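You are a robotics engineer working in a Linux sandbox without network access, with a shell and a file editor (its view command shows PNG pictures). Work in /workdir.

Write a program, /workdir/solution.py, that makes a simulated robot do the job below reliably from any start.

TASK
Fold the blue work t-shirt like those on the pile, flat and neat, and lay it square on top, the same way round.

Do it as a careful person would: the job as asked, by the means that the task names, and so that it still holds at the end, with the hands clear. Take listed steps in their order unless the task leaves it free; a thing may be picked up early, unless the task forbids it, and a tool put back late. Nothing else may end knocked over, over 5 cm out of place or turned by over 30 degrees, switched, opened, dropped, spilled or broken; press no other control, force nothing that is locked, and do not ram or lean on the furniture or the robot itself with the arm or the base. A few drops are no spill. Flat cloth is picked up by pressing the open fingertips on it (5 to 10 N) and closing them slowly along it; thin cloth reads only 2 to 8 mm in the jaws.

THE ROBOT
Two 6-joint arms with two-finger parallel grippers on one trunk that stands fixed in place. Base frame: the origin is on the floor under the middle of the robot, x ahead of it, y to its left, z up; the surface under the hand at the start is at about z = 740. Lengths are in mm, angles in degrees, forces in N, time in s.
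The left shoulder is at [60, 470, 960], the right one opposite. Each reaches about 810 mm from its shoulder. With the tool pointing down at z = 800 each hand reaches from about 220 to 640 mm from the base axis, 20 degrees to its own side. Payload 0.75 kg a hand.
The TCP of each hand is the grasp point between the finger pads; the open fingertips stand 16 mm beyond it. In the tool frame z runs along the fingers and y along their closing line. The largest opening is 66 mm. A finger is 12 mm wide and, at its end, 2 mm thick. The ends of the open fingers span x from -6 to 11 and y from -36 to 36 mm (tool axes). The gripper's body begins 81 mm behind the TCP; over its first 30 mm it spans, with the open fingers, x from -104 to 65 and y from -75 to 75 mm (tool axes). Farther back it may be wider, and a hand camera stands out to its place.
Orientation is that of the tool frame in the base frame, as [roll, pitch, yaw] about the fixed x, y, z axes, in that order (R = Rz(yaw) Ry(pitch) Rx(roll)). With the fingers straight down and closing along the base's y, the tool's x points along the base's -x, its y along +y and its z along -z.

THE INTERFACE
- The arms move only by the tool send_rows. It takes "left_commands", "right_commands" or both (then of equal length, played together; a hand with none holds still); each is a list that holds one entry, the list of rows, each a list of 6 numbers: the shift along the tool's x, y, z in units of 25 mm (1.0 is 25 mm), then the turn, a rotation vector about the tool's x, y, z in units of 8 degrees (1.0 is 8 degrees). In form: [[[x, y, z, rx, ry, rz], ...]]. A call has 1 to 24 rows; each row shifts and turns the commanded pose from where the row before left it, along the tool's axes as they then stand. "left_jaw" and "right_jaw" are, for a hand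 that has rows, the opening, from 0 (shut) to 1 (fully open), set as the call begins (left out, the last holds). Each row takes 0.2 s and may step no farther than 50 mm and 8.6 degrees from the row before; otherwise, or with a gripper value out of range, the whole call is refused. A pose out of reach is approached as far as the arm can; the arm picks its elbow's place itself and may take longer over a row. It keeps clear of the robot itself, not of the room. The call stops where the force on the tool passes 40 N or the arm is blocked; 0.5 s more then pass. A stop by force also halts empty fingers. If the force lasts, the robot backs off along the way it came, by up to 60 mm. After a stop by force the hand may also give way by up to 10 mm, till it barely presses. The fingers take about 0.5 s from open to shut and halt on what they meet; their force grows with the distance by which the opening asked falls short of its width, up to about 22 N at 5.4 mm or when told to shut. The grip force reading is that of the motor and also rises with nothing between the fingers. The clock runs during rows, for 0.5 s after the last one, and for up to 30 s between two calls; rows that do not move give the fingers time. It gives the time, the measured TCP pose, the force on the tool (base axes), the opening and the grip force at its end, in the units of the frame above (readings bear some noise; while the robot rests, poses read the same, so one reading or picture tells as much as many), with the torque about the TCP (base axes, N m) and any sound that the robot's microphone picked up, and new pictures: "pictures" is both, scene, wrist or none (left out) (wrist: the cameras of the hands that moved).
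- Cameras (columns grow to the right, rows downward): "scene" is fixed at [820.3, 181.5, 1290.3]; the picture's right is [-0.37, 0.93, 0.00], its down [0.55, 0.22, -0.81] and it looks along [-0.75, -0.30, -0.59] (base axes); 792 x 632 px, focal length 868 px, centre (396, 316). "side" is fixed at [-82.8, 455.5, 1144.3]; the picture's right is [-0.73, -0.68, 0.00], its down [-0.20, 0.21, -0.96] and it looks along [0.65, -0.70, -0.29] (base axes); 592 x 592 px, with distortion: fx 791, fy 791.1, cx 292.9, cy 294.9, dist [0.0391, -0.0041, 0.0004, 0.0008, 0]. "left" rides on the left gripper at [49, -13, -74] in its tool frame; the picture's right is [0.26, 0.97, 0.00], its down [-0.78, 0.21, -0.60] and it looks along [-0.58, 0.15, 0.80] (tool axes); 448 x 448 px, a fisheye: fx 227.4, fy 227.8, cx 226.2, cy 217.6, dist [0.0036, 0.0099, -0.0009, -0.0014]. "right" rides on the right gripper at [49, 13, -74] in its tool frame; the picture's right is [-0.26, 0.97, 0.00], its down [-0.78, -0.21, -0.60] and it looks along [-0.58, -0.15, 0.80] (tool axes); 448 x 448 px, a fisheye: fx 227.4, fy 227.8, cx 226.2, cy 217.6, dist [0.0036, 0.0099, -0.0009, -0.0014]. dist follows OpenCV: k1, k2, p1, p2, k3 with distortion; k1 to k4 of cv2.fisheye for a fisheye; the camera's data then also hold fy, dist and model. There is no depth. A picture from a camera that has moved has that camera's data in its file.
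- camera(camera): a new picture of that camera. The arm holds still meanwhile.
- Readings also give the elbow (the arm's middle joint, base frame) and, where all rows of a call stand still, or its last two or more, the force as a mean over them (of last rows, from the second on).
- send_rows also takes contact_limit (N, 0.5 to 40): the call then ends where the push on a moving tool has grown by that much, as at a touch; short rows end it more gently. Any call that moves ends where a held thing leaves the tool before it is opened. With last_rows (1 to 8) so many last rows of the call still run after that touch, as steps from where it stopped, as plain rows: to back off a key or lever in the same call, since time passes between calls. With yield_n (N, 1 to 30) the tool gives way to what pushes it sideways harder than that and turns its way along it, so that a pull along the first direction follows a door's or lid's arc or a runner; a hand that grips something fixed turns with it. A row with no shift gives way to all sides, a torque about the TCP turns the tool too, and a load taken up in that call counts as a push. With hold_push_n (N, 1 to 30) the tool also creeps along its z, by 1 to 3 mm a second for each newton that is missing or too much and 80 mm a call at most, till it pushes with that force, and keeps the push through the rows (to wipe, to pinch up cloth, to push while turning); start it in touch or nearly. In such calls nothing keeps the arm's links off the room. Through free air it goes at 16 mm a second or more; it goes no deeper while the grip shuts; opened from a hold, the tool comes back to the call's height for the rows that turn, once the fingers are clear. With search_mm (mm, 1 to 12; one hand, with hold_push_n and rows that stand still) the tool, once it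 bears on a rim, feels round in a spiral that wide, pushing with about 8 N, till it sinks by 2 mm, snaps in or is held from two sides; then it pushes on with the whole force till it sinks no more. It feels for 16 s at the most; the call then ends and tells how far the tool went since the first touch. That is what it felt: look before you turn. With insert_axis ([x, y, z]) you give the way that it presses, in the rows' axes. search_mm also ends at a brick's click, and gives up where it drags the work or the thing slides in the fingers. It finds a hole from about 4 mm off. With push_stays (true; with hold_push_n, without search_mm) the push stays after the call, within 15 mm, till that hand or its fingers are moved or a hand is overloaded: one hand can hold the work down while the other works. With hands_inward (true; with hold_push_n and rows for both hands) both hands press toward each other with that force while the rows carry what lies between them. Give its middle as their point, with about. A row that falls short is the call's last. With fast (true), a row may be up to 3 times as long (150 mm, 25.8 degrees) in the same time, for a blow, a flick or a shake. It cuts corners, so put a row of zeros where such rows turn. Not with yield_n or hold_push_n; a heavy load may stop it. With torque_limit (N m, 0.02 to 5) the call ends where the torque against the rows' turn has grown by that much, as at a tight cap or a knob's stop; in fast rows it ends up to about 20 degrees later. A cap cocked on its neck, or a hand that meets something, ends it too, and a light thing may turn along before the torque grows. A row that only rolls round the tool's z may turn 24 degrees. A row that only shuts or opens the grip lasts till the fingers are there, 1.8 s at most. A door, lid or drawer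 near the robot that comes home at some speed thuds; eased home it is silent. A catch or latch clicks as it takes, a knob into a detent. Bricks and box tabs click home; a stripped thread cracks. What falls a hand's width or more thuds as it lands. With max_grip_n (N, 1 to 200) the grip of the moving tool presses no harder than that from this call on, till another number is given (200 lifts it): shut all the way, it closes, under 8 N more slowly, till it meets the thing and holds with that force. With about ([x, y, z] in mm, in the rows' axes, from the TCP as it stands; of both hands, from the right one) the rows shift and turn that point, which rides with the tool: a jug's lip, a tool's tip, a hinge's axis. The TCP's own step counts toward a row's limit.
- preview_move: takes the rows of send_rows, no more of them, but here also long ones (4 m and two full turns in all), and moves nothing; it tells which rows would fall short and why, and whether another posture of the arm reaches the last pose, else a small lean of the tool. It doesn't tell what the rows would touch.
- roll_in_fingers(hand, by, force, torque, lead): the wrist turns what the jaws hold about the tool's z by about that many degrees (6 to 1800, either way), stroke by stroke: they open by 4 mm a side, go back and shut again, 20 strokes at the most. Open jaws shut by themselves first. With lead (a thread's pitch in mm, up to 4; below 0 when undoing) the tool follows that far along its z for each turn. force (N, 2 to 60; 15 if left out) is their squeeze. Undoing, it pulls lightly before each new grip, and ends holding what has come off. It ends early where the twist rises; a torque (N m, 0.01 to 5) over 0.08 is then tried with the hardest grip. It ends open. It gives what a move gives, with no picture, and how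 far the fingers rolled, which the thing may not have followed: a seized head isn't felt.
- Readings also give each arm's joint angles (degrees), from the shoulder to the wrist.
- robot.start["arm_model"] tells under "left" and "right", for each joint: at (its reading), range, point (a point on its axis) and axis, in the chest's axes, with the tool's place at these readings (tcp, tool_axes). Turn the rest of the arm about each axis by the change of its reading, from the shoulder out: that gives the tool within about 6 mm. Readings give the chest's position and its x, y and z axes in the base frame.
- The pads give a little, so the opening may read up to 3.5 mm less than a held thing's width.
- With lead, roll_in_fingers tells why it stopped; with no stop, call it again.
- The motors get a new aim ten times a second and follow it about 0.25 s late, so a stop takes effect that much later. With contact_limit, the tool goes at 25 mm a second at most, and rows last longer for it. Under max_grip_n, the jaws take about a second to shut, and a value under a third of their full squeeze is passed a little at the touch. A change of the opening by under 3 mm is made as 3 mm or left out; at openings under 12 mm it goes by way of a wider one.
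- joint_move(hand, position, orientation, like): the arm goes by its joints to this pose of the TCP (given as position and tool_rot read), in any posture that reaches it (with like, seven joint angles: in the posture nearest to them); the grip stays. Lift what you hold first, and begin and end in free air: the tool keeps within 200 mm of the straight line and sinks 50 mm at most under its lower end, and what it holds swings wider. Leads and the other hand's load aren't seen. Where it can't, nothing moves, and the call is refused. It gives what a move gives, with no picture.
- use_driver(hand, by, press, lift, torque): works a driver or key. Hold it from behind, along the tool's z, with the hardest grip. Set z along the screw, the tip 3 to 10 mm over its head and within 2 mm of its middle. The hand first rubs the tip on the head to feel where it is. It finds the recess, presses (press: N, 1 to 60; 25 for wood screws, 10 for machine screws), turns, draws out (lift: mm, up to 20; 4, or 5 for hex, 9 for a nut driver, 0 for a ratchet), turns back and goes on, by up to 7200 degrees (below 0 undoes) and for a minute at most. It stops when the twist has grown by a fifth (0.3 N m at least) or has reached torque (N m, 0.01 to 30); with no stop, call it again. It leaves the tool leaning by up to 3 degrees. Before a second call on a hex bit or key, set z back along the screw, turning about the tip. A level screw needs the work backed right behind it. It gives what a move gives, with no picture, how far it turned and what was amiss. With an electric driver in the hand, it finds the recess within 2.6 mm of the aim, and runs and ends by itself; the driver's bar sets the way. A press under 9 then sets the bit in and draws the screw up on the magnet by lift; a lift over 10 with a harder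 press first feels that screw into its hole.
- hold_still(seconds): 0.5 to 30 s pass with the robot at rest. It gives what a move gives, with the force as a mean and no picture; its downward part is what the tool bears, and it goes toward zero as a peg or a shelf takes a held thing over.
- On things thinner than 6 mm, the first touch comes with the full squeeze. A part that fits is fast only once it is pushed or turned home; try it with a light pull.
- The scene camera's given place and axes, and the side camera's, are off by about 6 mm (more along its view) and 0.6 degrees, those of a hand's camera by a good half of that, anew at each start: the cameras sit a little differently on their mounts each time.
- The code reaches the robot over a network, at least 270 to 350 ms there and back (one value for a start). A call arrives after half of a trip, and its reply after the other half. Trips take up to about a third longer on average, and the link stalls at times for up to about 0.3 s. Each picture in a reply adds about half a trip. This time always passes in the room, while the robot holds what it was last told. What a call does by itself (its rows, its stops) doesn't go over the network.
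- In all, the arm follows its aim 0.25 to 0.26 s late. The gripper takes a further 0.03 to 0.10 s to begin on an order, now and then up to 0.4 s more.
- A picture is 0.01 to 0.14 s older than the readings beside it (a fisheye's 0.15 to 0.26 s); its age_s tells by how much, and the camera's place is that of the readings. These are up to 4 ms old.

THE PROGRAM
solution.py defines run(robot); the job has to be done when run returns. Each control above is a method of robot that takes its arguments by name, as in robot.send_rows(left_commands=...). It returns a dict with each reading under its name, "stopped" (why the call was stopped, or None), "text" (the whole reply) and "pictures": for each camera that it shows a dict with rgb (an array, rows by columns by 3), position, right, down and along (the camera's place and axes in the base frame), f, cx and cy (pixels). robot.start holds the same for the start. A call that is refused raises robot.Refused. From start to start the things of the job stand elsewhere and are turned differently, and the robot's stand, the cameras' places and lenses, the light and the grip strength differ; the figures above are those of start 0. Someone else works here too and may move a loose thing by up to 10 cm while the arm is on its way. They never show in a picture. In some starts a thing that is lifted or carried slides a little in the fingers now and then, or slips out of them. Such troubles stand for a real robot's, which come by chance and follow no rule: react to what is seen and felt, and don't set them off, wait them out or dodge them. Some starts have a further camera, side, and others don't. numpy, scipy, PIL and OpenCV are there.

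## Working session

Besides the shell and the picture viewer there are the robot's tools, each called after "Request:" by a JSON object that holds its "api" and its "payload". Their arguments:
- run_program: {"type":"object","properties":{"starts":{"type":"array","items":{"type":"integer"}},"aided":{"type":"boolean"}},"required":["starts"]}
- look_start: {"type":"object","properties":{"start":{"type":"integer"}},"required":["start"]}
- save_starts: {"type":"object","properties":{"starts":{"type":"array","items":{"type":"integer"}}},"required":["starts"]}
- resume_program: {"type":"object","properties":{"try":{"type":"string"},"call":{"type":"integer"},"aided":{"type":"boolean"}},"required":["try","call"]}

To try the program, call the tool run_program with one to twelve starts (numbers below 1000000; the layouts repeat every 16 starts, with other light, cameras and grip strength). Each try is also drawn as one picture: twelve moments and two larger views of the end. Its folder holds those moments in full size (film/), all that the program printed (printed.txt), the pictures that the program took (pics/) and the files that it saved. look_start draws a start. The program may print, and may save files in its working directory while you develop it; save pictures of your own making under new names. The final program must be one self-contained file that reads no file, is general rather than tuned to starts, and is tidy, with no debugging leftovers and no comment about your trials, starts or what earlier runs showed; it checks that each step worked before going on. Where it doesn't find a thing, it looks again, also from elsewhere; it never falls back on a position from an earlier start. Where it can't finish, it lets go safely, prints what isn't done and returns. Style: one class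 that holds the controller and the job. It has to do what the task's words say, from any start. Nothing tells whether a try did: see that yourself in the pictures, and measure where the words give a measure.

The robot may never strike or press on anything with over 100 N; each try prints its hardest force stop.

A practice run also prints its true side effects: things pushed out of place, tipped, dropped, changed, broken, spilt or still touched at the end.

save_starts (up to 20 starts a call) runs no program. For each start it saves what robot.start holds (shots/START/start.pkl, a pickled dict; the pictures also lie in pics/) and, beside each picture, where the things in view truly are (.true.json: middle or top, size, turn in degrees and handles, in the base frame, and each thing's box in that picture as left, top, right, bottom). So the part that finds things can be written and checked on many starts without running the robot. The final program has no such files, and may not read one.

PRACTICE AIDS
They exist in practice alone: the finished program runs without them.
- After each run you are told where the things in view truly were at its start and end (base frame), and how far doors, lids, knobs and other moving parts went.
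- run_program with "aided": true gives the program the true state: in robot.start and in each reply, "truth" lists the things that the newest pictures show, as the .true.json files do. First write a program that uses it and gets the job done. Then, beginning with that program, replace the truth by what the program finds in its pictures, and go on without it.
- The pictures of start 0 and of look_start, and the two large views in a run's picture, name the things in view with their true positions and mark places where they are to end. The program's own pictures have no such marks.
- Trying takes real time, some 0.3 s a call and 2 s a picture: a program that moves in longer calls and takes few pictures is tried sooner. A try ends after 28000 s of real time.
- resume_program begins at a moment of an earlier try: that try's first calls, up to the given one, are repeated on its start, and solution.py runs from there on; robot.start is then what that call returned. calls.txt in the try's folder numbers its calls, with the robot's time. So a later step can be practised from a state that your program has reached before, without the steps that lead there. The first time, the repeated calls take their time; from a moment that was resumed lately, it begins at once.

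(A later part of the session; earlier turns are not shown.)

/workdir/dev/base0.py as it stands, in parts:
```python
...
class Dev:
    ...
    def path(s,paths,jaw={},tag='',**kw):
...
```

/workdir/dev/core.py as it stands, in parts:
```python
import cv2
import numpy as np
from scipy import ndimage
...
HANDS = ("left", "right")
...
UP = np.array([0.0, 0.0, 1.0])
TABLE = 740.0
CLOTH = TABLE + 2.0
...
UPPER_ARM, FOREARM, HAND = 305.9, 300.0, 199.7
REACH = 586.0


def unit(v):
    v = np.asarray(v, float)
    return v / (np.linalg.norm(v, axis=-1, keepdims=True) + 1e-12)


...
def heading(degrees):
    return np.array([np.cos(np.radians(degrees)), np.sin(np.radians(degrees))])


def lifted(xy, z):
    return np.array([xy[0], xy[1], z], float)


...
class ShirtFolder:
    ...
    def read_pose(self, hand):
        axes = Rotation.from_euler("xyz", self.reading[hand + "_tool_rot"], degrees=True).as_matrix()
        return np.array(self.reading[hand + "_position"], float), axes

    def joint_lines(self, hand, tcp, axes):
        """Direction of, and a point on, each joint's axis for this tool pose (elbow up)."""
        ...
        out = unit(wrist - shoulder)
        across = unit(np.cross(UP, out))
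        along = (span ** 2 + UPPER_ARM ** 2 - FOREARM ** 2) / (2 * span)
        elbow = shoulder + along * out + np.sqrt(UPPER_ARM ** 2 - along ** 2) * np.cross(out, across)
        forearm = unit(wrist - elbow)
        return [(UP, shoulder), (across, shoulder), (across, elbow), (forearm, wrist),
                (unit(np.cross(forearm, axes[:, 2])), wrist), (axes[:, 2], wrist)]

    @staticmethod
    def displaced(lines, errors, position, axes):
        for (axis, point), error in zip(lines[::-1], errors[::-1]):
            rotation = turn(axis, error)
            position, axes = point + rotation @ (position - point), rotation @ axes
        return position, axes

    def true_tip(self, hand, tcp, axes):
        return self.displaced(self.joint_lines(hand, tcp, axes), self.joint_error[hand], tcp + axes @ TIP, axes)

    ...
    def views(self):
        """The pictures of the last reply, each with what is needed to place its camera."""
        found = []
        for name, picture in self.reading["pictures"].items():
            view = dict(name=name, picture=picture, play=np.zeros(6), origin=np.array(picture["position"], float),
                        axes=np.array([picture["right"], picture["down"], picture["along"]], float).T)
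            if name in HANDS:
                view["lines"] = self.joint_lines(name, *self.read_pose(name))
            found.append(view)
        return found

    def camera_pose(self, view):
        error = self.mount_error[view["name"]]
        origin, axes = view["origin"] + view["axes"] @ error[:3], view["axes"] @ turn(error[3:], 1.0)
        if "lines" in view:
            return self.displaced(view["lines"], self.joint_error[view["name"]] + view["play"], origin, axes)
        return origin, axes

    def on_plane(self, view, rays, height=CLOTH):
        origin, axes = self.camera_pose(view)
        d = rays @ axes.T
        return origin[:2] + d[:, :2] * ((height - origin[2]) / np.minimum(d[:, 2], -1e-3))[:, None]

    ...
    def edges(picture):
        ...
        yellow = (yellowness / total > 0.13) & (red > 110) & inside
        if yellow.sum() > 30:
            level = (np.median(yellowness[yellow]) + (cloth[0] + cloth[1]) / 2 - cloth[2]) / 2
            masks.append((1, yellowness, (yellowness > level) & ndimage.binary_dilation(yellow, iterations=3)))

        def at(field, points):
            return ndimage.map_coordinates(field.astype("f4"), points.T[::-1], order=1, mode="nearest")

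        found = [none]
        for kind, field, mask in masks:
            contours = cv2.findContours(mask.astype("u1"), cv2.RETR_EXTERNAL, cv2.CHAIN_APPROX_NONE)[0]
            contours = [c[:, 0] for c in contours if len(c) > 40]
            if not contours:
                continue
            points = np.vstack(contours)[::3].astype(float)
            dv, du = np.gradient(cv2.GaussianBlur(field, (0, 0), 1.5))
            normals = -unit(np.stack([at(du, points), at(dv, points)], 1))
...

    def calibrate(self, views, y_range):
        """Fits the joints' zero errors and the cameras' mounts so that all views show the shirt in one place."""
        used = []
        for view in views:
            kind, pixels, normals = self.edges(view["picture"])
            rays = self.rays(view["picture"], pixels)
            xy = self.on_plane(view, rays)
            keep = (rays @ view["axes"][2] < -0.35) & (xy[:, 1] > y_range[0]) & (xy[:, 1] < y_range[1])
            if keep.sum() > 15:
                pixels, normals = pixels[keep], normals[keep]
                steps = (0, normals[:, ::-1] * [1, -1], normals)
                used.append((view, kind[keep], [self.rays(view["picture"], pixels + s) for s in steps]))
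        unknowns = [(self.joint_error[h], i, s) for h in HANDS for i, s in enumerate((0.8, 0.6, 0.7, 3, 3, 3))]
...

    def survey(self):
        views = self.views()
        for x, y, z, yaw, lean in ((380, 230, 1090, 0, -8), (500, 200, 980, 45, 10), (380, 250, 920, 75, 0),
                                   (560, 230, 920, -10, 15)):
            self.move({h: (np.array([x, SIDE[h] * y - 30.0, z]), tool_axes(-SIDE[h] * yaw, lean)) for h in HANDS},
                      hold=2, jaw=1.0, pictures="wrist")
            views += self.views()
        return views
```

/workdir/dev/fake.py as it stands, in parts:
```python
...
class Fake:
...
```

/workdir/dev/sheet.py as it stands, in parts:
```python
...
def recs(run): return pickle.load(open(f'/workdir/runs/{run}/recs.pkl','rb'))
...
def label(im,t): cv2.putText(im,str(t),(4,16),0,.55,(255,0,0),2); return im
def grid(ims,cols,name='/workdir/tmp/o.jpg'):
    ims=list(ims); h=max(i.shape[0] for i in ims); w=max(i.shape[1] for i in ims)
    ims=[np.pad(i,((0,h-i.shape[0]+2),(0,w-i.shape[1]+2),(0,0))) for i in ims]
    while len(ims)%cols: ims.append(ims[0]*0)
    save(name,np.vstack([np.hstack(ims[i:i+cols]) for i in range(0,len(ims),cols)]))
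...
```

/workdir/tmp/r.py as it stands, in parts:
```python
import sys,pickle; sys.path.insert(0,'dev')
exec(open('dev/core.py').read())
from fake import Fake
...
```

View /workdir/runs/008_start12/film.png

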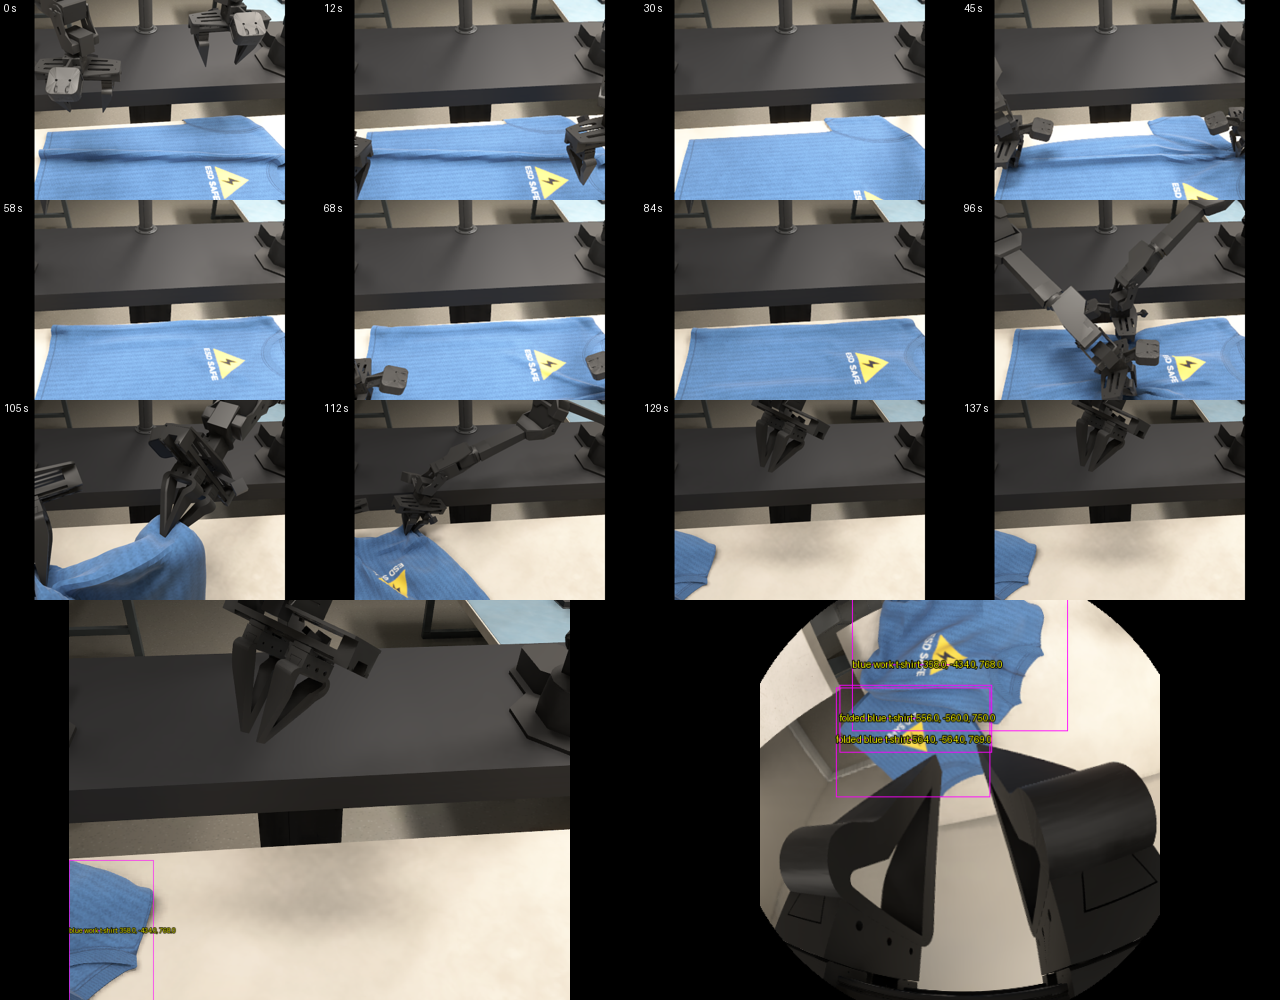

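```bash
cd /workdir && for n in 13 8; do sed -n '/MARK strip/,/MARK laid/p' runs/008_start$n/log.txt | grep -v -e STATE -e TRUTH -e '^down' | cut -c1-190; done
```

```text
MARK strip
strip 252.0 532.0 69.0
closing [90.0, 127.74796700866874]
hover    t=93.6 l tip=[280.7  66.8 772.1] err=[ 3.7 -2.2  3.8] rot=[-0.2 -0.6  0.3] F=[-0.3 -1.2  1.8] w=66.0 g=0.1 q=[35. 92. -2. 55. 64.] 
hover    t=93.6 r tip=[506.4  67.4 771.2] err=[-0.6 -1.6  2.6] rot=[-0.3  0.3 -0.1] F=[-5.3 -9.3  3.4] w=66.0 g=0.0 q=[ 61.  49. -20.  32.  30.] 
   TEXT right hand out of reach, approached as far as the arm can: row 2 (row 2: the arm would meet the other arm; short by 3.0 mm and 0.0 degrees)
shut     t=99.5 l tip=[279.2  68.3 744. ] err=[0. 0. 0.] rot=[0. 0. 0.] F=[ 0.7 -1.4  9. ] w=42.5 g=1.1 q=[38. 93. -2. 50. 64.] 
shut     t=99.5 r tip=[509.5  75.5 743.7] err=[0. 0. 0.] rot=[0. 0. 0.] F=[2.4 4.5 5.5] w=42.9 g=1.2 q=[ 66.  46. -22.  29.  32.] 
   TEXT right hand out of reach, approached as far as the arm can: row 1 (row 1: the arm would meet the other arm; short by 4.0 mm and 0.0 degrees)
shut     t=101.1 l tip=[279.2  68.4 744. ] err=[0. 0. 0.] rot=[0. 0. 0.] F=[0.1 1.4 8.7] w=21.1 g=1.8 q=[38. 93. -2. 50. 64.] 
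shut     t=101.1 r tip=[508.   75.7 744. ] err=[0. 0. 0.] rot=[0. 0. 0.] F=[-1.3 -3.7  5.2] w=20.5 g=1.5 q=[ 66.  46. -22.  29.  31.] 
   TEXT right hand out of reach, approached as far as the arm can: row 1 (row 1: the arm would meet the other arm; short by 4.0 mm and 0.0 degrees)
shut     t=102.7 l tip=[279.3  68.4 744. ] err=[0. 0. 0.] rot=[0. 0. 0.] F=[0.1 0.8 8.6] w=7.5 g=24.6 q=[38. 93. -2. 50. 64.] 
shut     t=102.7 r tip=[507.7  76.2 743.9] err=[0. 0. 0.] rot=[0. 0. 0.] F=[-0.6  0.3  4.6] w=5.3 g=32.6 q=[ 66.  46. -22.  29.  31.] 
shut     t=103.8 l tip=[279.3  68.5 744. ] err=[ 0.   0.1 -0. ] rot=[-0.   0.   0.1] F=[0.6 0.6 9.1] w=7.5 g=24.9 q=[38. 93. -2. 50. 64.] 
shut     t=103.8 r tip=[508.2  76.8 743.7] err=[ 0.4  0.6 -0.3] rot=[ 0.4 -0.1  0.1] F=[3.4 6.7 6. ] w=5.3 g=33.3 q=[ 66.  46. -22.  28.  31.] 
   TEXT left hand out of reach, approached as far as the arm can: row 1 (row 1: the arm would meet the other arm; short by 11.0 mm and 0.0 degrees)
lift     t=104.8 l tip=[278.5  69.8 744.2] err=[0. 0. 0.] rot=[0. 0. 0.] F=[ 0.6 -0.6  3.3] w=7.5 g=24.9 q=[38. 93. -2. 51. 64.] 
lift     t=104.8 r tip=[503.6  70.2 744.1] err=[0. 0. 0.] rot=[0. 0. 0.] F=[ 7.4 10.1 -3.4] w=5.3 g=32.7 q=[ 64.  48. -22.  29.  32.] 
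   TEXT left hand out of reach, approached as far as the arm can: row 3 (row 3: the arm would meet the other arm; short by 20.0 mm and 2.0 degrees)
turn     t=107.5 l tip=[314.3  63.3 780.9] err=[0. 0. 0.] rot=[0. 0. 0.] F=[-0.9  1.  -2.7] w=7.5 g=24.9 q=[38. 84. -2. 61. 52.] 
turn     t=107.5 r tip=[536.   18.6 795.2] err=[0. 0. 0.] rot=[0. 0. 0.] F=[ 7.8 10.2 -4.5] w=5.1 g=33.0 q=[ 56.  54. -26.  34.  40.] 
lay      t=113.4 l tip=[ 276.6 -193.2  780.8] err=[ 1.6  1.8 16.8] rot=[-29.5 -10.2   0.9] F=[-3.5 11.6  1.7] w=7.0 g=22.8 q=[64. 41. -2. 46. 15.] 
lay      t=113.4 r tip=[ 386.3 -385.   808.3] err=[-2.8  7.7  4.3] rot=[-0.1  9.4  0.2] F=[ 4.1  3.7 -3.9] w=4.8 g=32.1 q=[  8. 138. -64.  27. 107.] 
open     t=116.4 l tip=[ 277.5 -194.7  781.5] err=[ 2.5  0.3 17.3] rot=[-30.1 -10.4   0.9] F=[-3.4  7.7  2.4] w=20.0 g=0.1 q=[64. 41. -2. 45. 15.] 
up       t=118.1 l tip=[ 264.9 -189.1  828.1] err=[ 1.9  5.9 -6.1] rot=[-28.1  -9.4   0.8] F=[ 1.8 -3.6 -4.7] w=20.0 g=0.0 q=[59. 41. -2. 52. 16.] 
view     t=121.0 l tip=[ 400.9  -59.4 1078.5] err=[ 0.9  0.6 -1.5] rot=[-9.7 -5.7  0.2] F=[ 3.8 -5.4  0. ] w=20.0 g=0.2 q=[34. 42. -5. 72. 11.] 
MARK laid
MARK strip
strip 234.0 530.0 28.0
closing [90.00000000000001, 108.0813168997304]
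hover    t=94.3 l tip=[262.1  26.9 770.7] err=[ 3.1 -1.1  4.5] rot=[-0.1 -0.8 -0.1] F=[-0.2 -1.   2.8] w=65.6 g=0.1 q=[40. 84. -1. 57. 63.] 
hover    t=94.3 r tip=[506.4  28.6 781.4] err=[1.4 0.6 6.5] rot=[ 0.2 -0.1 -0.3] F=[0.9 0.9 1.9] w=66.0 g=0.1 q=[ 62.  44. -24.  50.  44.] 
shut     t=98.4 l tip=[261.4  26.4 745.6] err=[ 5.5 -2.7  9.5] rot=[-0.5 -1.   0. ] F=[-2.6  4.4 10.9] w=42.0 g=1.2 q=[42. 85. -1. 53. 63.] 
shut     t=98.4 r tip=[507.5  28.6 749.8] err=[7.3 1.2 7.5] rot=[ 0.3 -1.2 -0.1] F=[4.  4.4 5.6] w=43.2 g=0.7 q=[ 64.  46. -26.  46.  47.] 
shut     t=100.0 l tip=[262.   25.6 745.7] err=[ 6.1 -3.5  9.5] rot=[-0.7 -1.1  0. ] F=[-0.6 -1.2  9.9] w=21.6 g=1.8 q=[42. 85. -1. 53. 63.] 
shut     t=100.0 r tip=[505.3  27.9 749.9] err=[8.5 0.5 7.6] rot=[ 0.4 -1.3 -0.5] F=[4.7 5.6 4.8] w=20.8 g=1.9 q=[ 64.  47. -27.  46.  48.] 
shut     t=101.5 l tip=[262.2  25.4 745.6] err=[ 6.3 -3.7  9.4] rot=[-0.8 -1.2  0. ] F=[1.1 0.3 9.1] w=7.2 g=11.6 q=[42. 85. -1. 53. 63.] 
shut     t=101.5 r tip=[502.9  28.2 750.1] err=[9.5 0.8 7.8] rot=[ 0.4 -1.3 -0.1] F=[4.7 4.7 4.9] w=8.0 g=13.5 q=[ 64.  48. -27.  45.  48.] 
shut     t=102.5 l tip=[262.2  25.4 745.5] err=[ 6.3 -3.7  9.3] rot=[-0.8 -1.2  0. ] F=[ 0.8  0.1 10.1] w=7.2 g=11.4 q=[42. 85. -1. 53. 63.] 
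shut     t=102.5 r tip=[502.8  28.2 750.1] err=[9.4 0.7 7.8] rot=[ 0.4 -1.3 -0.2] F=[4.  4.8 4.1] w=8.0 g=13.9 q=[ 63.  48. -27.  45.  48.] 
   TEXT left hand out of reach, approached as far as the arm can: row 11 (row 11: the arm would meet the other arm; short by 24.0 mm and 0.0 degrees)
lift     t=105.6 l tip=[ 260.3   29.  1005.1] err=[0. 0. 0.] rot=[0. 0. 0.] F=[-0.4  1.8 -5. ] w=7.2 g=11.3 q=[27. 58. -1. 97. 63.] 
lift     t=105.6 r tip=[ 498.1   29.3 1022.5] err=[0. 0. 0.] rot=[0. 0. 0.] F=[ 5.8  6.8 -1.4] w=8.0 g=13.0 q=[ 42.  41. -23.  62.  41.] 
   TEXT left hand out of reach, approached as far as the arm can: row 2 (row 2: the arm would meet the other arm; short by 21.0 mm and 4.0 degrees)
turn     t=108.1 l tip=[ 291.1   25.1 1024.5] err=[0. 0. 0.] rot=[0. 0. 0.] F=[-5.7 10.1 -5.1] w=7.2 g=11.1 q=[ 31.  48.  -1. 101.  54.] 
turn     t=108.1 r tip=[ 534.2  -12.8 1035.1] err=[0. 0. 0.] rot=[0. 0. 0.] F=[10.1 13.2  2.7] w=8.0 g=14.0 q=[ 40.  41. -26.  63.  48.] 
lay      t=114.2 l tip=[ 276.3 -195.1  771.2] err=[ 1.3 -0.1  7.2] rot=[-30.8 -10.3   0.2] F=[0.  0.  3.1] w=7.2 g=11.0 q=[64. 40. -1. 43. 10.] 
lay      t=114.2 r tip=[ 395.6 -395.   807.1] err=[0.8 7.6 3.1] rot=[ 1.7 -0.8  0.3] F=[ 5.3  3.5 -3.3] w=8.0 g=13.4 q=[ 12. 133. -54.  34. 113.] 
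open     t=121.4 l tip=[ 275.8 -194.6  767.2] err=[0.8 0.4 3. ] rot=[-30.9 -10.1  -0.3] F=[0.4 1.1 1.8] w=20.0 g=0.1 q=[65. 41. -0. 43.  9.] 
up       t=123.1 l tip=[ 263.5 -187.7  810.6] err=[  0.5   7.3 -23.6] rot=[-28.1  -9.   -0. ] F=[ 3.1 -8.2 -4.7] w=20.0 g=0.0 q=[60. 40. -1. 51. 10.] 
view     t=126.0 l tip=[ 401.1  -59.  1063.3] err=[  1.1   1.  -16.7] rot=[-8.3 -5.1  0. ] F=[ 6.  -8.6  2.3] w=20.0 g=0.1 q=[34. 43. -4. 70.  6.] 
MARK laid
```

```bash
cd /workdir && python3 -c "
import sys; sys.path.insert(0,'dev')
from sheet import *
out=[]
for r in (13,8,12,9):
  for t,V,T in recs(f'008_start{r}'):
    if t in ('snap lift3','snap turn3','snap laid3') and V[0][0]=='side' or (t in ('snap lift3',) and V[0][0]=='scene'): out.append(label(cv2.resize(V[0][1]['rgb'],(470,400)),str(r)+t))
grid(out,4)
"
```

```text
(no output)
```

View /workdir/tmp/o.jpg

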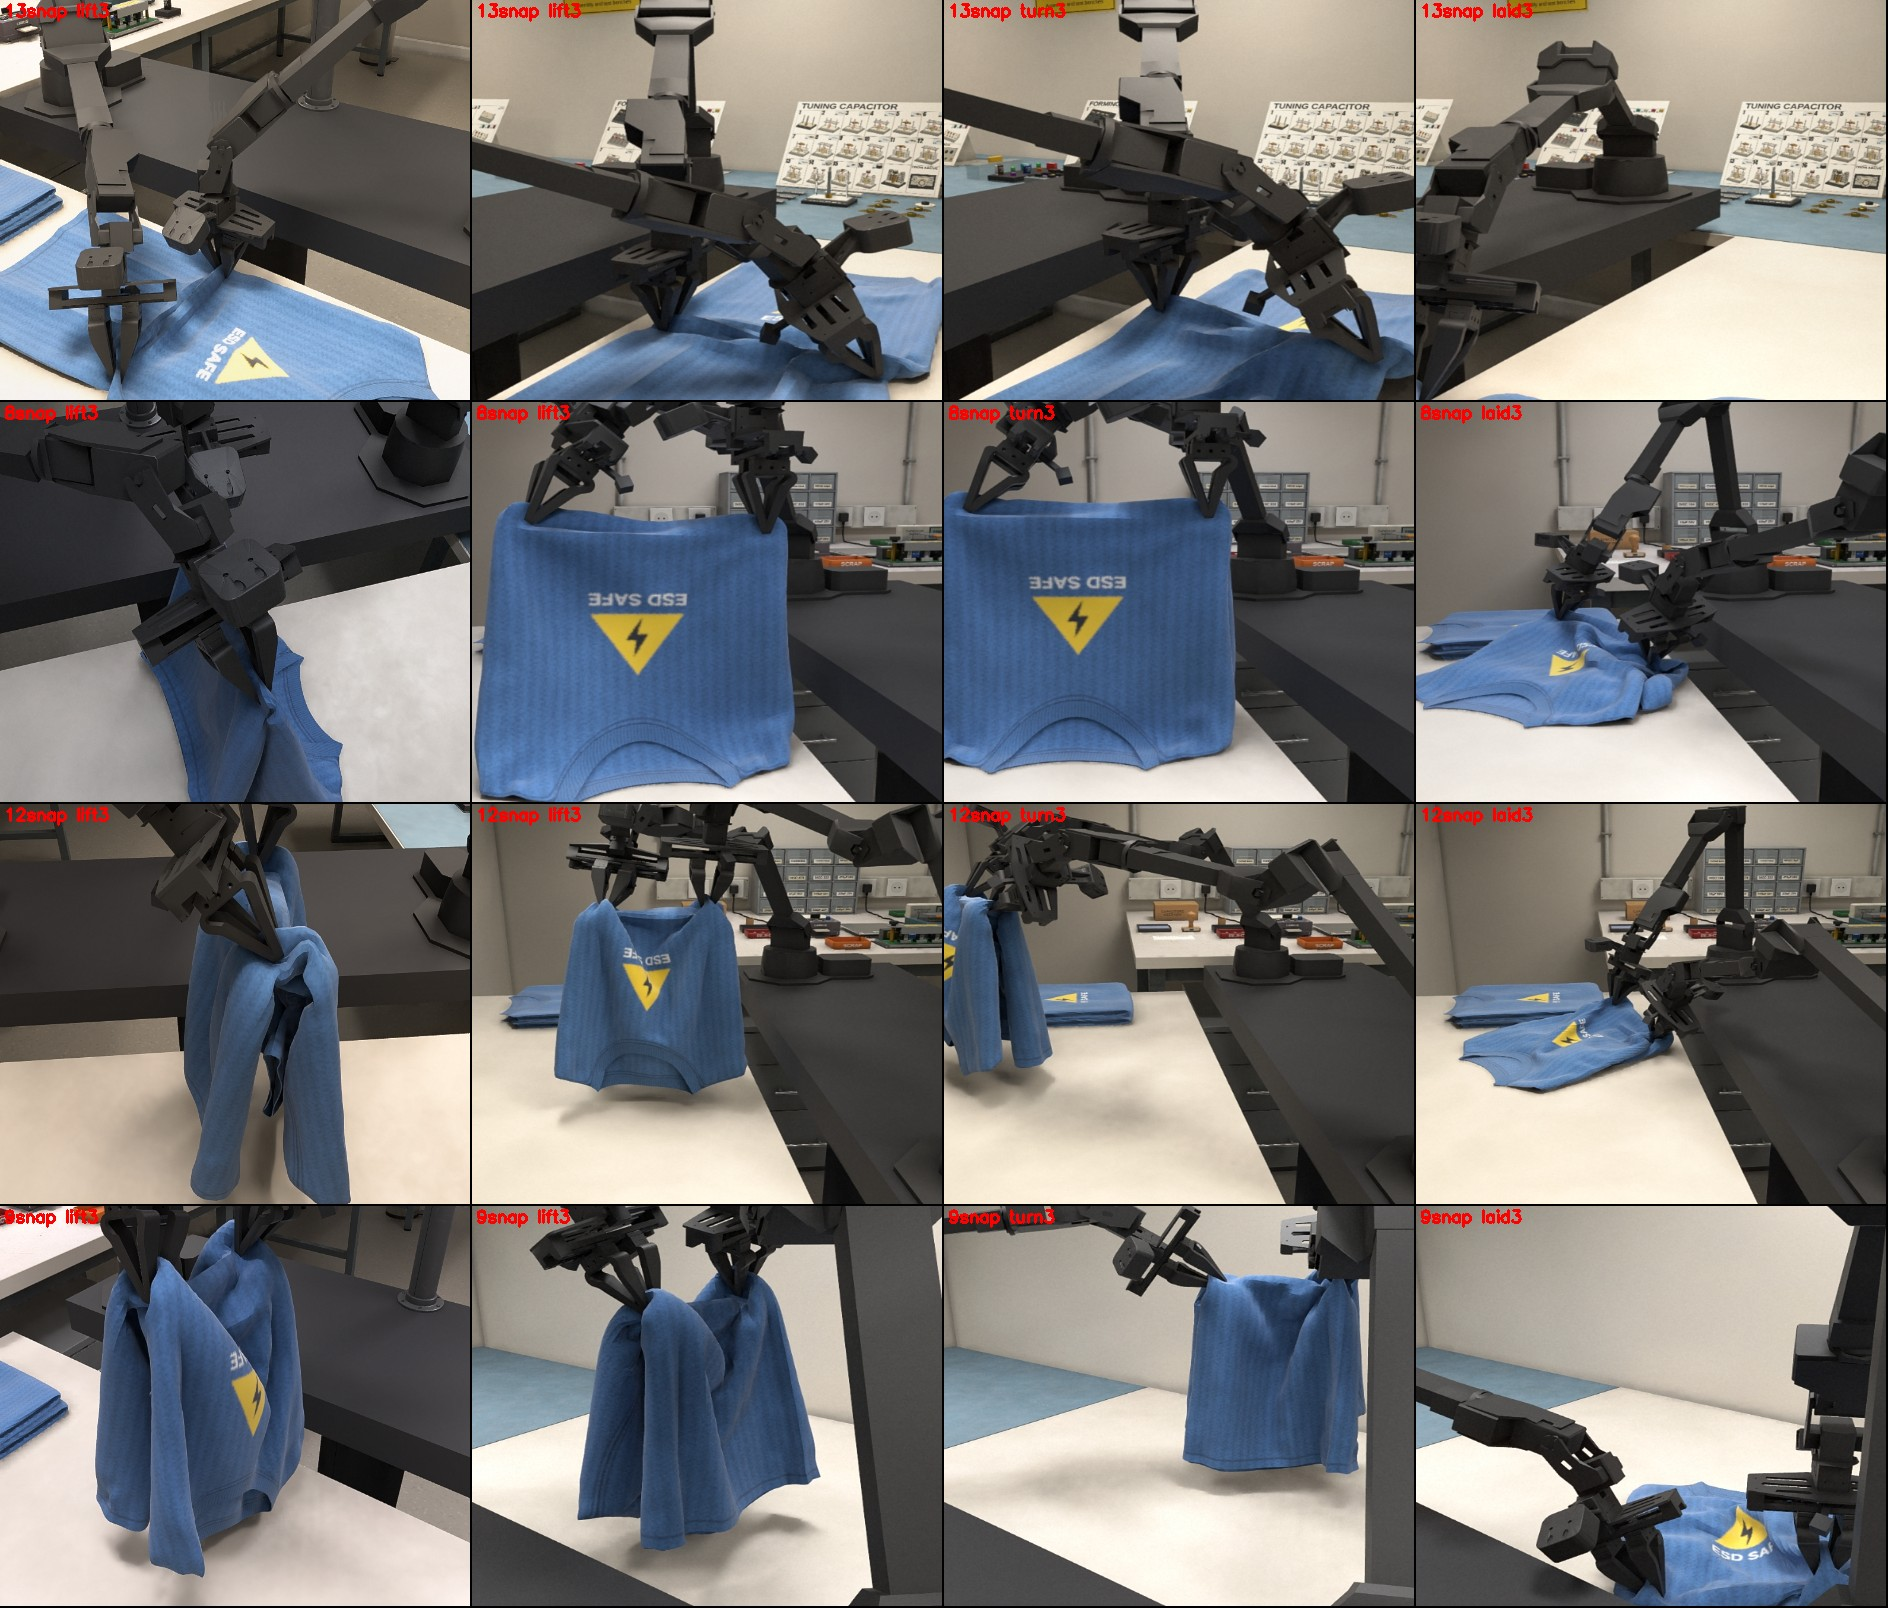

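```bash
cd /workdir && python3 - <<'E'
s=open('dev/core.py').read()
a=s.index("    def survey(self):")
s=s[:a]
s=s.replace("import cv2\n","from types import SimpleNamespace\n\nimport cv2\n",1)
s=s.replace("REACH = 586.0\n","REACH = 586.0\nCELL = 2.5\nGRID = np.stack(np.meshgrid(np.arange(170, 930, CELL), np.arange(-900, 640, CELL), indexing=\"ij\"), -1)\n")
a=s.index("    @staticmethod\n    def edges(picture):"); b=s.index("        def at(field, points):")
s=s[:a]+'''    def pixels(self, view, points):
        """Where points of the room lie in a hand camera's picture."""
        picture = view["picture"]
        origin, axes = self.camera_pose(view)
        x, y, z = np.moveaxis((points - origin) @ axes, -1, 0)
        radius = np.hypot(x, y) + 1e-9
        angle = np.arctan2(radius, z)
        scale = angle * np.polyval([*picture["dist"][::-1], 1], angle ** 2) / radius
        return picture["cx"] + picture["f"] * scale * x, picture["cy"] + picture["fy"] * scale * y

    @staticmethod
    def colours(picture):
        """How much each pixel is cloth rather than table, and print rather than cloth; None if no cloth shows."""
        image = cv2.GaussianBlur(picture["rgb"].astype("f4"), (0, 0), 0.8)
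        red, green, blue = image.transpose(2, 0, 1)
        total = red + green + blue + 30
        inside = np.zeros(red.shape, bool)
        inside[3:-3, 3:-3] = True
        if picture.get("model") == "fisheye":
            v, u = np.indices(red.shape)
            inside &= np.hypot(u - picture["cx"], v - picture["cy"]) < 238
        blueness, yellowness = blue - red, (red + green) / 2 - blue
        sure = (blueness / total > 0.12) & (blue > 70) & inside
        if sure.sum() < 200:
            return None
        cloth = np.median(image[sure], 0)
        light = (blueness / total < 0.03) & (green > 1.15 * cloth[1]) & inside
        if light.sum() < 200:
            return None
        table = np.median(image[light], 0)
        yellow = (yellowness / total > 0.13 + max(0, table[:2].mean() - table[2]) / (2 * table.sum())) & (red > 110)
        low = (cloth[0] + cloth[1]) / 2 - cloth[2]
        high = np.median(yellowness[yellow & inside]) if (yellow & inside).sum() > 30 else np.inf
        return SimpleNamespace(
            cloth=(blueness - table[2] + table[0]) / (cloth[2] - cloth[0] - table[2] + table[0]),
            print=(yellowness - low) / (high - low) * ndimage.binary_dilation(yellow, iterations=2),
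            blue=(blueness / total > 0.09) & (blue > 0.4 * cloth[2]),
            table=(green > 0.72 * table[1]) & (blueness / total < 0.04) & ~yellow,
            dark=(blue < 0.6 * cloth[2]) & (red < 0.45 * table[0]) & (blueness / total < 0.09), inside=inside)

    @staticmethod
    def edges(colours):
        """Sub-pixel points on the cloth's outline (kind 0) and the print's (kind 1), with outward normals."""

'''+s[b:]
a=s.index("        found = [none]"); b=s.index("    def calibrate(")
s=s[:a]+'''        found = [(np.zeros(0), np.zeros((0, 2)), np.zeros((0, 2)))]
        for kind, field in enumerate((colours.cloth, colours.print)):
            contours = cv2.findContours((field > 0.5).astype("u1"), cv2.RETR_EXTERNAL, cv2.CHAIN_APPROX_NONE)[0]
            contours = [c[:, 0] for c in contours if len(c) > 40]
            if not contours:
                continue
            points = np.vstack(contours)[::3].astype(float)
            dv, du = np.gradient(cv2.GaussianBlur(field, (0, 0), 1.5))
            normals = -unit(np.stack([at(du, points), at(dv, points)], 1))
            profile = np.stack([at(field, points + normals * s) for s in np.arange(-4, 4.1, 0.5)], 1)
            high, low = profile[:, :2].mean(1, keepdims=True), profile[:, -2:].mean(1, keepdims=True)
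            points += normals * (np.clip((profile - low) / (high - low + 1e-6), 0, 1).sum(1, keepdims=True) / 2 - 4.25)
            outer, inner = points + 4 * normals, points - 4 * normals
            good = at(colours.inside, outer) * at(colours.inside, inner) > 0.99
            good &= (at(colours.blue, outer) if kind else at(colours.table, outer) * at(colours.blue, inner)) > 0.9
            found.append((np.full(good.sum(), kind), points[good], normals[good]))
        return tuple(np.concatenate(part) for part in zip(*found))

'''+s[b:]
s=s.replace('''            if name in HANDS:
                view["lines"] = self.joint_lines(name, *self.read_pose(name))
            found.append(view)''','''            view["colours"] = self.colours(picture)
            if name in HANDS:
                view["lines"] = self.joint_lines(name, *self.read_pose(name))
            if view["colours"]:
                found.append(view)''')
s=s.replace('self.edges(view["picture"])','self.edges(view["colours"])')
open('dev/core.py','w').write(s)
E
cat > dev/see.py <<'E'
    # ---- finding the shirts

    def prints_in(self, view):
        """The ray through the middle of each whole chest print in a picture."""
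        colours = view["colours"]
        labels, count = ndimage.label(ndimage.binary_fill_holes(ndimage.binary_closing(colours.print > 0.5)))
        found = []
        for label in np.flatnonzero(np.bincount(labels.ravel())[1:] > 40) + 1:
            blob = labels == label
            near = ndimage.binary_dilation(blob, iterations=4)
            ring = near & ~ndimage.binary_dilation(blob, iterations=2)
            rays = self.rays(view["picture"], np.argwhere(blob)[:, ::-1].astype(float))
            hull = cv2.moments(cv2.convexHull(self.on_plane(view, rays).astype("f4")))
            if (colours.inside[near].all() and colours.dark[ring].mean() < 0.03 and colours.blue[ring].mean() > 0.5
                    and 1500 < hull["m00"] < 7000):
                middle = lifted(np.array([hull["m10"], hull["m01"]]) / hull["m00"], CLOTH)
                found.append(unit(middle - self.camera_pose(view)[0]))
        return found

    def prints(self, views):
        """The places of the chest prints, with their heights where the views allow."""
        groups = []
        for view in views:
            origin = self.camera_pose(view)[0]
            for ray in self.prints_in(view):
                if ray[2] < -0.45 and view["name"] in HANDS:
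                    spot = origin + ray * (TABLE + 25 - origin[2]) / ray[2]
                    group = next((g for g in groups if np.linalg.norm(g[0][2] - spot) < 120), None)
                    if group is None:
                        groups.append(group := [])
                    group.append((origin, ray, spot))
        places = []
        for group in groups:
            matrix, push = 0.004 * np.outer(UP, UP), 0.004 * (TABLE + 25) * UP
            for origin, ray, _ in group:
                across = (np.eye(3) - np.outer(ray, ray)) * ray[2] ** 2
                matrix, push = matrix + across, push + across @ origin
            places.append(np.linalg.solve(matrix, push))
        return places

    def top_view(self, views, height):
        """The cloth and the prints on a grid at this height, each cell from the steepest clear views."""
        points = np.dstack([GRID, np.full(GRID.shape[:2], height)])
        total = np.zeros(points.shape)
        for view in (v for v in views if v["name"] in HANDS):
            colours = view["colours"]
            hidden = ndimage.binary_dilation(ndimage.binary_opening(colours.dark, iterations=2), iterations=3)
            layers = np.dstack([colours.cloth * ~hidden, colours.print, colours.inside * np.where(hidden, 1e-9, 1)])
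            u, v = self.pixels(view, points)
            layers = cv2.remap(layers.astype("f4"), u.astype("f4"), v.astype("f4"), cv2.INTER_LINEAR)
            weight = layers[..., 2] ** 4 * unit(self.camera_pose(view)[0] - points)[..., 2] ** 14
            total += np.dstack([layers[..., 0], layers[..., 1], np.ones_like(weight)]) * weight[..., None]
        return total[..., 0] / (total[..., 2] + 1e-60) > 0.5, total[..., 1] / (total[..., 2] + 1e-60) > 0.5

    def piece_at(self, views, place, height, without=None):
        """The garment that bears the print at this place: its axes, and its outline's distances from the print."""
        cloth, yellow = self.top_view(views, height)
        yellow &= np.linalg.norm(GRID - place[:2], axis=-1) < 90
        if without is not None:
            cloth &= ~self.covers(without, GRID, 8)
        labels = ndimage.label(ndimage.binary_opening(ndimage.binary_fill_holes(cloth | yellow), iterations=3))[0]
        label = labels[tuple(np.clip((place[:2] - GRID[0, 0]) // CELL, 0, np.array(labels.shape) - 1).astype(int))]
        if not label or yellow.sum() < 100:
            return None
        mask = labels == label
        rim = GRID[mask & ~ndimage.binary_erosion(mask)] + np.random.default_rng(0).uniform(-1, 1, (1, 2))

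        def straightness(angle):
            spread = [rim @ heading(angle + quarter) for quarter in (0, 90)]
            counts = [np.bincount(((s - s.min()) * 2).astype(int)).astype(float) for s in spread]
            return sum(np.sum(ndimage.gaussian_filter1d(c, 5, mode="constant") ** 2) for c in counts)

        angle = max(np.arange(0, 90, 2.0), key=straightness)
        angle = max(angle + np.arange(-2, 2.1, 0.2), key=straightness)
        triangle = GRID[ndimage.binary_fill_holes(yellow)] @ [1, 1j]
        skew = np.sum((triangle - triangle.mean()) ** 3)
        angle = max(angle + np.arange(-180, 180, 90), key=lambda a: np.cos(np.angle(skew) - 3 * np.radians(a)))
        piece = SimpleNamespace(mark=place[:2], top=place[2], angle=angle, up=heading(angle), right=heading(angle - 90))
        piece.cells = (GRID[mask] - piece.mark) @ np.array([piece.up, piece.right]).T
        return piece

    @staticmethod
    def extent(piece, axis, low, high):
        """The outline's usual least and greatest value on one axis (0 up, 1 right), within a band on the other."""
        band = np.floor((piece.cells[:, 1 - axis] - low) / (2 * CELL)).astype(int)
        rows = [piece.cells[band == i, axis] for i in range(int((high - low) / (2 * CELL)))]
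        ends = [(row.min() - CELL / 2, row.max() + CELL / 2) for row in rows if len(row)]
        return np.median(ends, 0) if ends else np.zeros(2)

    @staticmethod
    def spot(piece, up, right):
        return piece.mark + up * piece.up + right * piece.right

    def boxed(self, piece):
        """Adds the rectangle that a folded garment fills."""
        piece.low, piece.high = self.extent(piece, 0, -100, 100)[0], np.percentile(piece.cells[:, 0], 99.97) + 2
        piece.sides = self.extent(piece, 1, piece.low + 30, piece.high - 70)
        piece.length, piece.width = piece.high - piece.low, np.ptp(piece.sides)
        piece.middle = self.spot(piece, (piece.low + piece.high) / 2, piece.sides.mean())
        return piece

    @staticmethod
    def covers(piece, points, margin):
        offset = points - piece.middle
        return ((np.abs(offset @ piece.up) < piece.length / 2 + margin)
                & (np.abs(offset @ piece.right) < piece.width / 2 + margin))

E
cat > dev/off.py <<'E'
# offline perception on recorded (already corrected) views
import sys; sys.path.insert(0,'/workdir/dev')
from sheet import *
from fake import Fake
def folder(files=('core.py','see.py')):
    g={}; exec(compile(''.join(open('/workdir/dev/'+f).read() for f in files),'sol','exec'),g); return g, g['ShirtFolder'](Fake(4))
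def asviews(s,V):
    out=[]
    for n,c in V:
        v=dict(name=n,picture=c,play=np.zeros(6),origin=np.array(c['position']),axes=np.array([c['right'],c['down'],c['along']]).T,colours=s.colours(c))
        if v['colours']: out.append(v)
    return out
np.set_printoptions(precision=1,suppress=True,linewidth=200)
E
cat > tmp/t1.py <<'E'
import sys; sys.path.insert(0,'/workdir/dev')
from off import *
import time
g,s=folder()
for r in sorted(glob.glob('runs/008_*')):
    for t,V,T in recs(r[5:]):
        if t not in ('cal','flat','fold1','fold2'): continue
        t0=time.process_time(); v=asviews(s,V); P=sorted(s.prints(v),key=lambda p:-p[1])
        p=s.piece_at(v,P[0],746)
        nk=(np.array(T['neck'][:2])-p.mark)@np.array([p.up,p.right]).T; c=(np.array(T['own_corners'])[:2,:2]-p.mark)@np.array([p.up,p.right]).T
        e=s.extent(p,0,-100,100)
        line=f"{r[9:]:8s}{t:6s} n={len(P)} {P[0]} ang={p.angle:.1f} neck={nk} hem={c.ravel()} ends={e} tip={p.cells[:,0].max():.0f} sides={s.extent(p,1,e[0]+20,e[0]+120)}"
        if t=='cal' and len(P)>1:
            q=s.boxed(s.piece_at(v,P[-1],P[-1][2]-5)); line+=f"\n      PILE {P[-1]} ang={q.angle:.1f} mid={q.middle} L={q.length:.0f} W={q.width:.0f} low={q.low:.0f} sides={q.sides}"
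        print(line,f'{time.process_time()-t0:.1f}s')
E
python3 tmp/t1.py
```

```text
start0  cal    n=1 [447.6 119.8 741.7] ang=89.6 neck=[196.2  -3.9] hem=[-485.2 -206.2 -470.6  160.7] ends=[-480.7  197. ] tip=212 sides=[-203.5  174.1] 1.1s
start0  flat   n=2 [514.9 123.3 746.5] ang=90.8 neck=[193.7   1.8] hem=[-476.8 -251.6 -472.7  165.5] ends=[-473.9  194.2] tip=208 sides=[-246.9  198.1] 0.2s
start0  fold1  n=2 [394.5 121.9 748.1] ang=90.8 neck=[193.2  -3.8] hem=[-478.6  -92.2 -477.1  229.8] ends=[-473.9  195.4] tip=210 sides=[-155.2  233.6] 0.3s
start0  fold2  n=2 [434.4 122.1 758.5] ang=91.8 neck=[190.9   0.6] hem=[-476.1 -103.4 -474.6   39.7] ends=[-475.1  192.4] tip=205 sides=[-167.4  134.4] 0.2s
start1  cal    n=2 [449.4  25.6 742.1] ang=90.0 neck=[190.4  -4.4] hem=[-489.6 -211.4 -476.6  155.6] ends=[-479.3  196.9] tip=212 sides=[-205.7  171.8]
      PILE [ 442.2 -628.7  765. ] ang=1.0 mid=[ 462.7 -624.9] L=351 W=307 low=-155 sides=[-157.   150.1] 1.6s
start1  flat   n=2 [523.3  28.4 742.1] ang=90.6 neck=[186.7  -1.3] hem=[-485.8 -251.4 -477.1  160.7] ends=[-479.2  194.9] tip=207 sides=[-243.8  188.8] 0.3s
start1  fold1  n=2 [389.8  30.5 749. ] ang=89.8 neck=[184.4 -18.5] hem=[-492.8  -76.1 -476.7  234.8] ends=[-478.   194.5] tip=210 sides=[-142.2  235.2] 0.3s
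start1  fold2  n=2 [399.   28.8 760.5] ang=91.0 neck=[184.3  -7.7] hem=[-488.5  -82.5 -481.7   45.6] ends=[-478.7  194.2] tip=208 sides=[-151.6  132.7] 0.3s
start12 cal    n=2 [444.8 170.8 741.3] ang=90.0 neck=[195.2   0.2] hem=[-484.8 -206.8 -472.8  160.2] ends=[-484.5  196.7] tip=212 sides=[-204.8  176.4]
      PILE [ 526.3 -509.   765. ] ang=1.4 mid=[ 547.6 -508.4] L=361 W=310 low=-159 sides=[-155.1  154.8] 1.7s
start12 flat   n=2 [511.5 179.3 765. ] ang=91.4 neck=[187.4  13.1] hem=[-477.2 -255.2 -482.4  161.8] ends=[-484.8  190.2] tip=205 sides=[-253.   194.7] 0.3s
start12 fold1  n=2 [387.  182.8 765. ] ang=89.4 neck=[190.2  -4. ] hem=[-481.7  -82.9 -479.2  244.1] ends=[-484.3  193.4] tip=208 sides=[-146.6  238.3] 0.3s
start12 fold2  n=1 [405.5 178.8 755.1] ang=89.0 neck=[193.   -8.9] hem=[-478.6  -99.2 -473.8   65.8] ends=[-480.4  195.5] tip=207 sides=[-157.1  145.5] 0.2s
start13 cal    n=1 [ 414.4 -436.   765. ] ang=-0.2 neck=[  27.6 -852.1] hem=[-177.  -171.4  190.  -185.7] ends=[-158.3  201.8] tip=213 sides=[-144.6  175.5] 1.2s
start13 flat   n=1 [ 416.7 -436.1  765. ] ang=-0.8 neck=[  90.4 -855.4] hem=[-152.2 -179.   280.7 -194. ] ends=[-158.   200.5] tip=212 sides=[-146.2  156.1] 0.2s
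start13 fold1  n=1 [ 416.2 -436.2  765. ] ang=-0.8 neck=[ -37.1 -851.8] hem=[ -90.6 -177.   203.3 -181.1] ends=[-158.1  197.6] tip=208 sides=[-146.3  156.6] 0.2s
start13 fold2  n=1 [ 416.9 -435.7  765. ] ang=-0.8 neck=[ -21.8 -849.5] hem=[ -77.4 -177.6   63.6 -178.6] ends=[-158.3  199.1] tip=207 sides=[-145.7  156.8] 0.3s
start14 cal    n=2 [447.5  72.2 742.5] ang=-0.0 neck=[  -2.5 -193.8] hem=[-209.5  486.2  157.5  473.2] ends=[-228.7  231.3] tip=263 sides=[-155.3  483.5]
      PILE [ 414.5 -594.4  765. ] ang=1.8 mid=[ 437.4 -590.6] L=357 W=305 low=-155 sides=[-155.8  149.5] 1.3s
start14 flat   n=2 [507.3  59.  765. ] ang=91.8 neck=[203.8  10.1] hem=[-464.4 -250.  -460.7  173.3] ends=[-463.3  207.8] tip=223 sides=[-246.   193.4] 0.2s
start14 fold1  n=2 [377.7  62.2 765. ] ang=90.4 neck=[195.9 -10.4] hem=[-472.7  -73.  -461.8  237. ] ends=[-465.8  203.9] tip=220 sides=[-143.   238.3] 0.2s
start14 fold2  n=2 [395.9  63.1 765. ] ang=92.0 neck=[194.2  -4.1] hem=[-472.8 -102.5 -462.8   42. ] ends=[-469.1  200.1] tip=215 sides=[-157.3  138. ] 0.2s
start2  cal    n=2 [448.4 117.9 742.3] ang=89.4 neck=[198.1  -5.5] hem=[-484.1 -205.4 -468.2  161.5] ends=[-479.6  196.6] tip=212 sides=[-202.9  176.9]
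      PILE [ 423.1 -535.7  765. ] ang=1.2 mid=[ 447.5 -536.3] L=361 W=306 low=-156 sides=[-151.9  154.2] 1.1s
start2  flat   n=2 [517.7 119.3 746.6] ang=91.0 neck=[195.7  -1.3] hem=[-476.  -251.  -470.1  155.2] ends=[-475.9  193.6] tip=207 sides=[-246.1  194.3] 0.2s
start2  fold1  n=2 [386.3 124.2 749.5] ang=90.8 neck=[192.  -13.6] hem=[-483.1  -79.  -473.6  241.1] ends=[-479.   193.8] tip=210 sides=[-153.   239.3] 0.2s
start2  fold2  n=2 [427.7 121.9 759.3] ang=91.6 neck=[193.4  -7.3] hem=[-477.8  -83.1 -471.7   55.1] ends=[-476.7  193.3] tip=206 sides=[-158.2  142.1] 0.2s
start3  cal    n=1 [444.9  71.4 741.7] ang=90.0 neck=[194.6   0.1] hem=[-485.4 -206.9 -473.4  160.1] ends=[-480.1  194.9] tip=211 sides=[-203.6  172.6] 0.9s
start3  flat   n=2 [519.5  85.7 765. ] ang=89.6 neck=[185.4  11.2] hem=[-486.4 -244.1 -481.5  168.9] ends=[-482.3  190.1] tip=201 sides=[-238.1  202.1] 0.2s
start3  fold1  n=2 [391.8  88.1 765. ] ang=89.2 neck=[183.9  -6.3] hem=[-493.2  -76.9 -480.   223.9] ends=[-479.6  189.7] tip=205 sides=[-147.5  237.6] 0.2s
start3  fold2  n=2 [427.7  82.3 765. ] ang=90.2 neck=[187.7  -1. ] hem=[-485.   -85.4 -472.4   23.7] ends=[-478.4  191.5] tip=203 sides=[-155.4  125.8] 0.2s
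start4  cal    n=1 [450.  121.2 742.8] ang=90.0 neck=[194.8  -5. ] hem=[-485.2 -212.  -473.2  155. ] ends=[-477.5  195. ] tip=211 sides=[-203.7  173.8] 1.2s
start4  flat   n=2 [514.8 126.5 765. ] ang=91.0 neck=[185.4   4.4] hem=[-486.4 -244.3 -478.5  167.9] ends=[-480.5  187.8] tip=202 sides=[-235.7  181.8] 0.3s
start4  fold1  n=2 [400.6 122.5 746.7] ang=90.8 neck=[192.6  -9.9] hem=[-483.9 -124.3 -474.9  238.8] ends=[-476.8  194.9] tip=209 sides=[-157.8  237.5] 0.3s
start4  fold2  n=2 [416.8 123.9 765. ] ang=91.4 neck=[188.3  -6.2] hem=[-485.7 -134.7 -476.2   47.6] ends=[-477.6  191.3] tip=204 sides=[-164.4  140.7] 0.2s
start5  cal    n=2 [440.9  24.8 742. ] ang=90.0 neck=[191.2   4.1] hem=[-488.8 -202.9 -476.8  164.1] ends=[-478.6  196.4] tip=213 sides=[-204.7  171.6]
      PILE [ 480.9 -626.3  765. ] ang=-2.0 mid=[ 502.5 -637.5] L=357 W=329 low=-156 sides=[-154.   174.8] 1.3s
start5  flat   n=2 [513.2  23.4 743. ] ang=90.6 neck=[186.5   6.8] hem=[-486.9 -240.3 -466.2  169. ] ends=[-476.   194.6] tip=207 sides=[-241.6  193.9] 0.2s
start5  fold1  n=2 [378.3  23.2 747.2] ang=90.6 neck=[186.9  -6.3] hem=[-484.8  -44.4 -476.8  245.7] ends=[-476.9  196.3] tip=211 sides=[-141.   236.2] 0.2s
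start5  fold2  n=2 [393.7  24.2 753.8] ang=92.0 neck=[184.9   1.8] hem=[-484.4  -59.6 -483.1   75.5] ends=[-478.3  193.7] tip=206 sides=[-151.1  140.4] 0.2s
start7  cal    n=1 [444.6  75.7 742.9] ang=90.0 neck=[190.3   0.4] hem=[-489.7 -206.6 -477.7  160.4] ends=[-481.9  195.6] tip=212 sides=[-205.9  172.9] 1.1s
start7  flat   n=1 [501.   80.1 765. ] ang=92.4 neck=[179.4  13.6] hem=[-488.2 -248.6 -488.5  165.7] ends=[-484.3  187.3] tip=203 sides=[-245.7  180.7] 0.2s
start7  fold1  n=1 [381.8  81.2 765. ] ang=90.6 neck=[180.9  -6.9] hem=[-497.5  -67.  -484.8  248.2] ends=[-484.9  190.7] tip=206 sides=[-142.5  242.7] 0.2s
start7  fold2  n=1 [387.8  78.  765. ] ang=90.6 neck=[183.   -3.9] hem=[-492.3  -72.  -475.9   77.2] ends=[-481.7  190.4] tip=204 sides=[-148.9  142. ] 0.2s
start8  cal    n=2 [446.1 171.5 741.9] ang=89.8 neck=[194.5  -1.8] hem=[-486.2 -206.4 -473.   160.5] ends=[-480.3  194.9] tip=211 sides=[-203.4  174. ]
      PILE [ 431.  -495.6  765. ] ang=-2.4 mid=[ 456.1 -496.7] L=362 W=300 low=-156 sides=[-149.9  149.9] 1.5s
start8  flat   n=2 [520.9 173.  741.3] ang=91.0 neck=[190.    0.4] hem=[-480.7 -252.4 -475.1  169.8] ends=[-478.5  194.1] tip=208 sides=[-249.4  200.5] 0.2s
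start8  fold1  n=2 [385.5 185.2 765. ] ang=89.2 neck=[185.8  -5.1] hem=[-484.1  -65.7 -477.7  248.2] ends=[-479.6  190.3] tip=206 sides=[-143.5  242.1] 0.2s
start8  fold2  n=2 [391.5 184.3 751.1] ang=91.6 neck=[188.7   0.8] hem=[-479.1  -86.9 -473.1   59.4] ends=[-475.6  193.2] tip=206 sides=[-163.6  136.1] 0.2s
start9  cal    n=1 [447.3  74.4 742. ] ang=90.2 neck=[191.7  -1.7] hem=[-487.6 -211.  -476.9  156. ] ends=[-480.7  196.8] tip=211 sides=[-205.   172.5] 1.1s
start9  flat   n=2 [516.6  77.7 743.2] ang=91.6 neck=[185.3   2.6] hem=[-482.7 -257.2 -482.6  170. ] ends=[-479.4  193. ] tip=209 sides=[-250.7  198.2] 0.3s
start9  fold1  n=2 [393.9  78.8 746.4] ang=90.6 neck=[185.4 -15. ] hem=[-487.9  -87.  -482.2  236. ] ends=[-477.7  194.1] tip=211 sides=[-149.6  235.6] 0.3s
start9  fold2  n=2 [398.   78.  758.9] ang=90.8 neck=[187.1 -11.4] hem=[-486.8  -93.8 -477.2   82.4] ends=[-478.3  194.1] tip=209 sides=[-152.7  145.1] 0.3s
```

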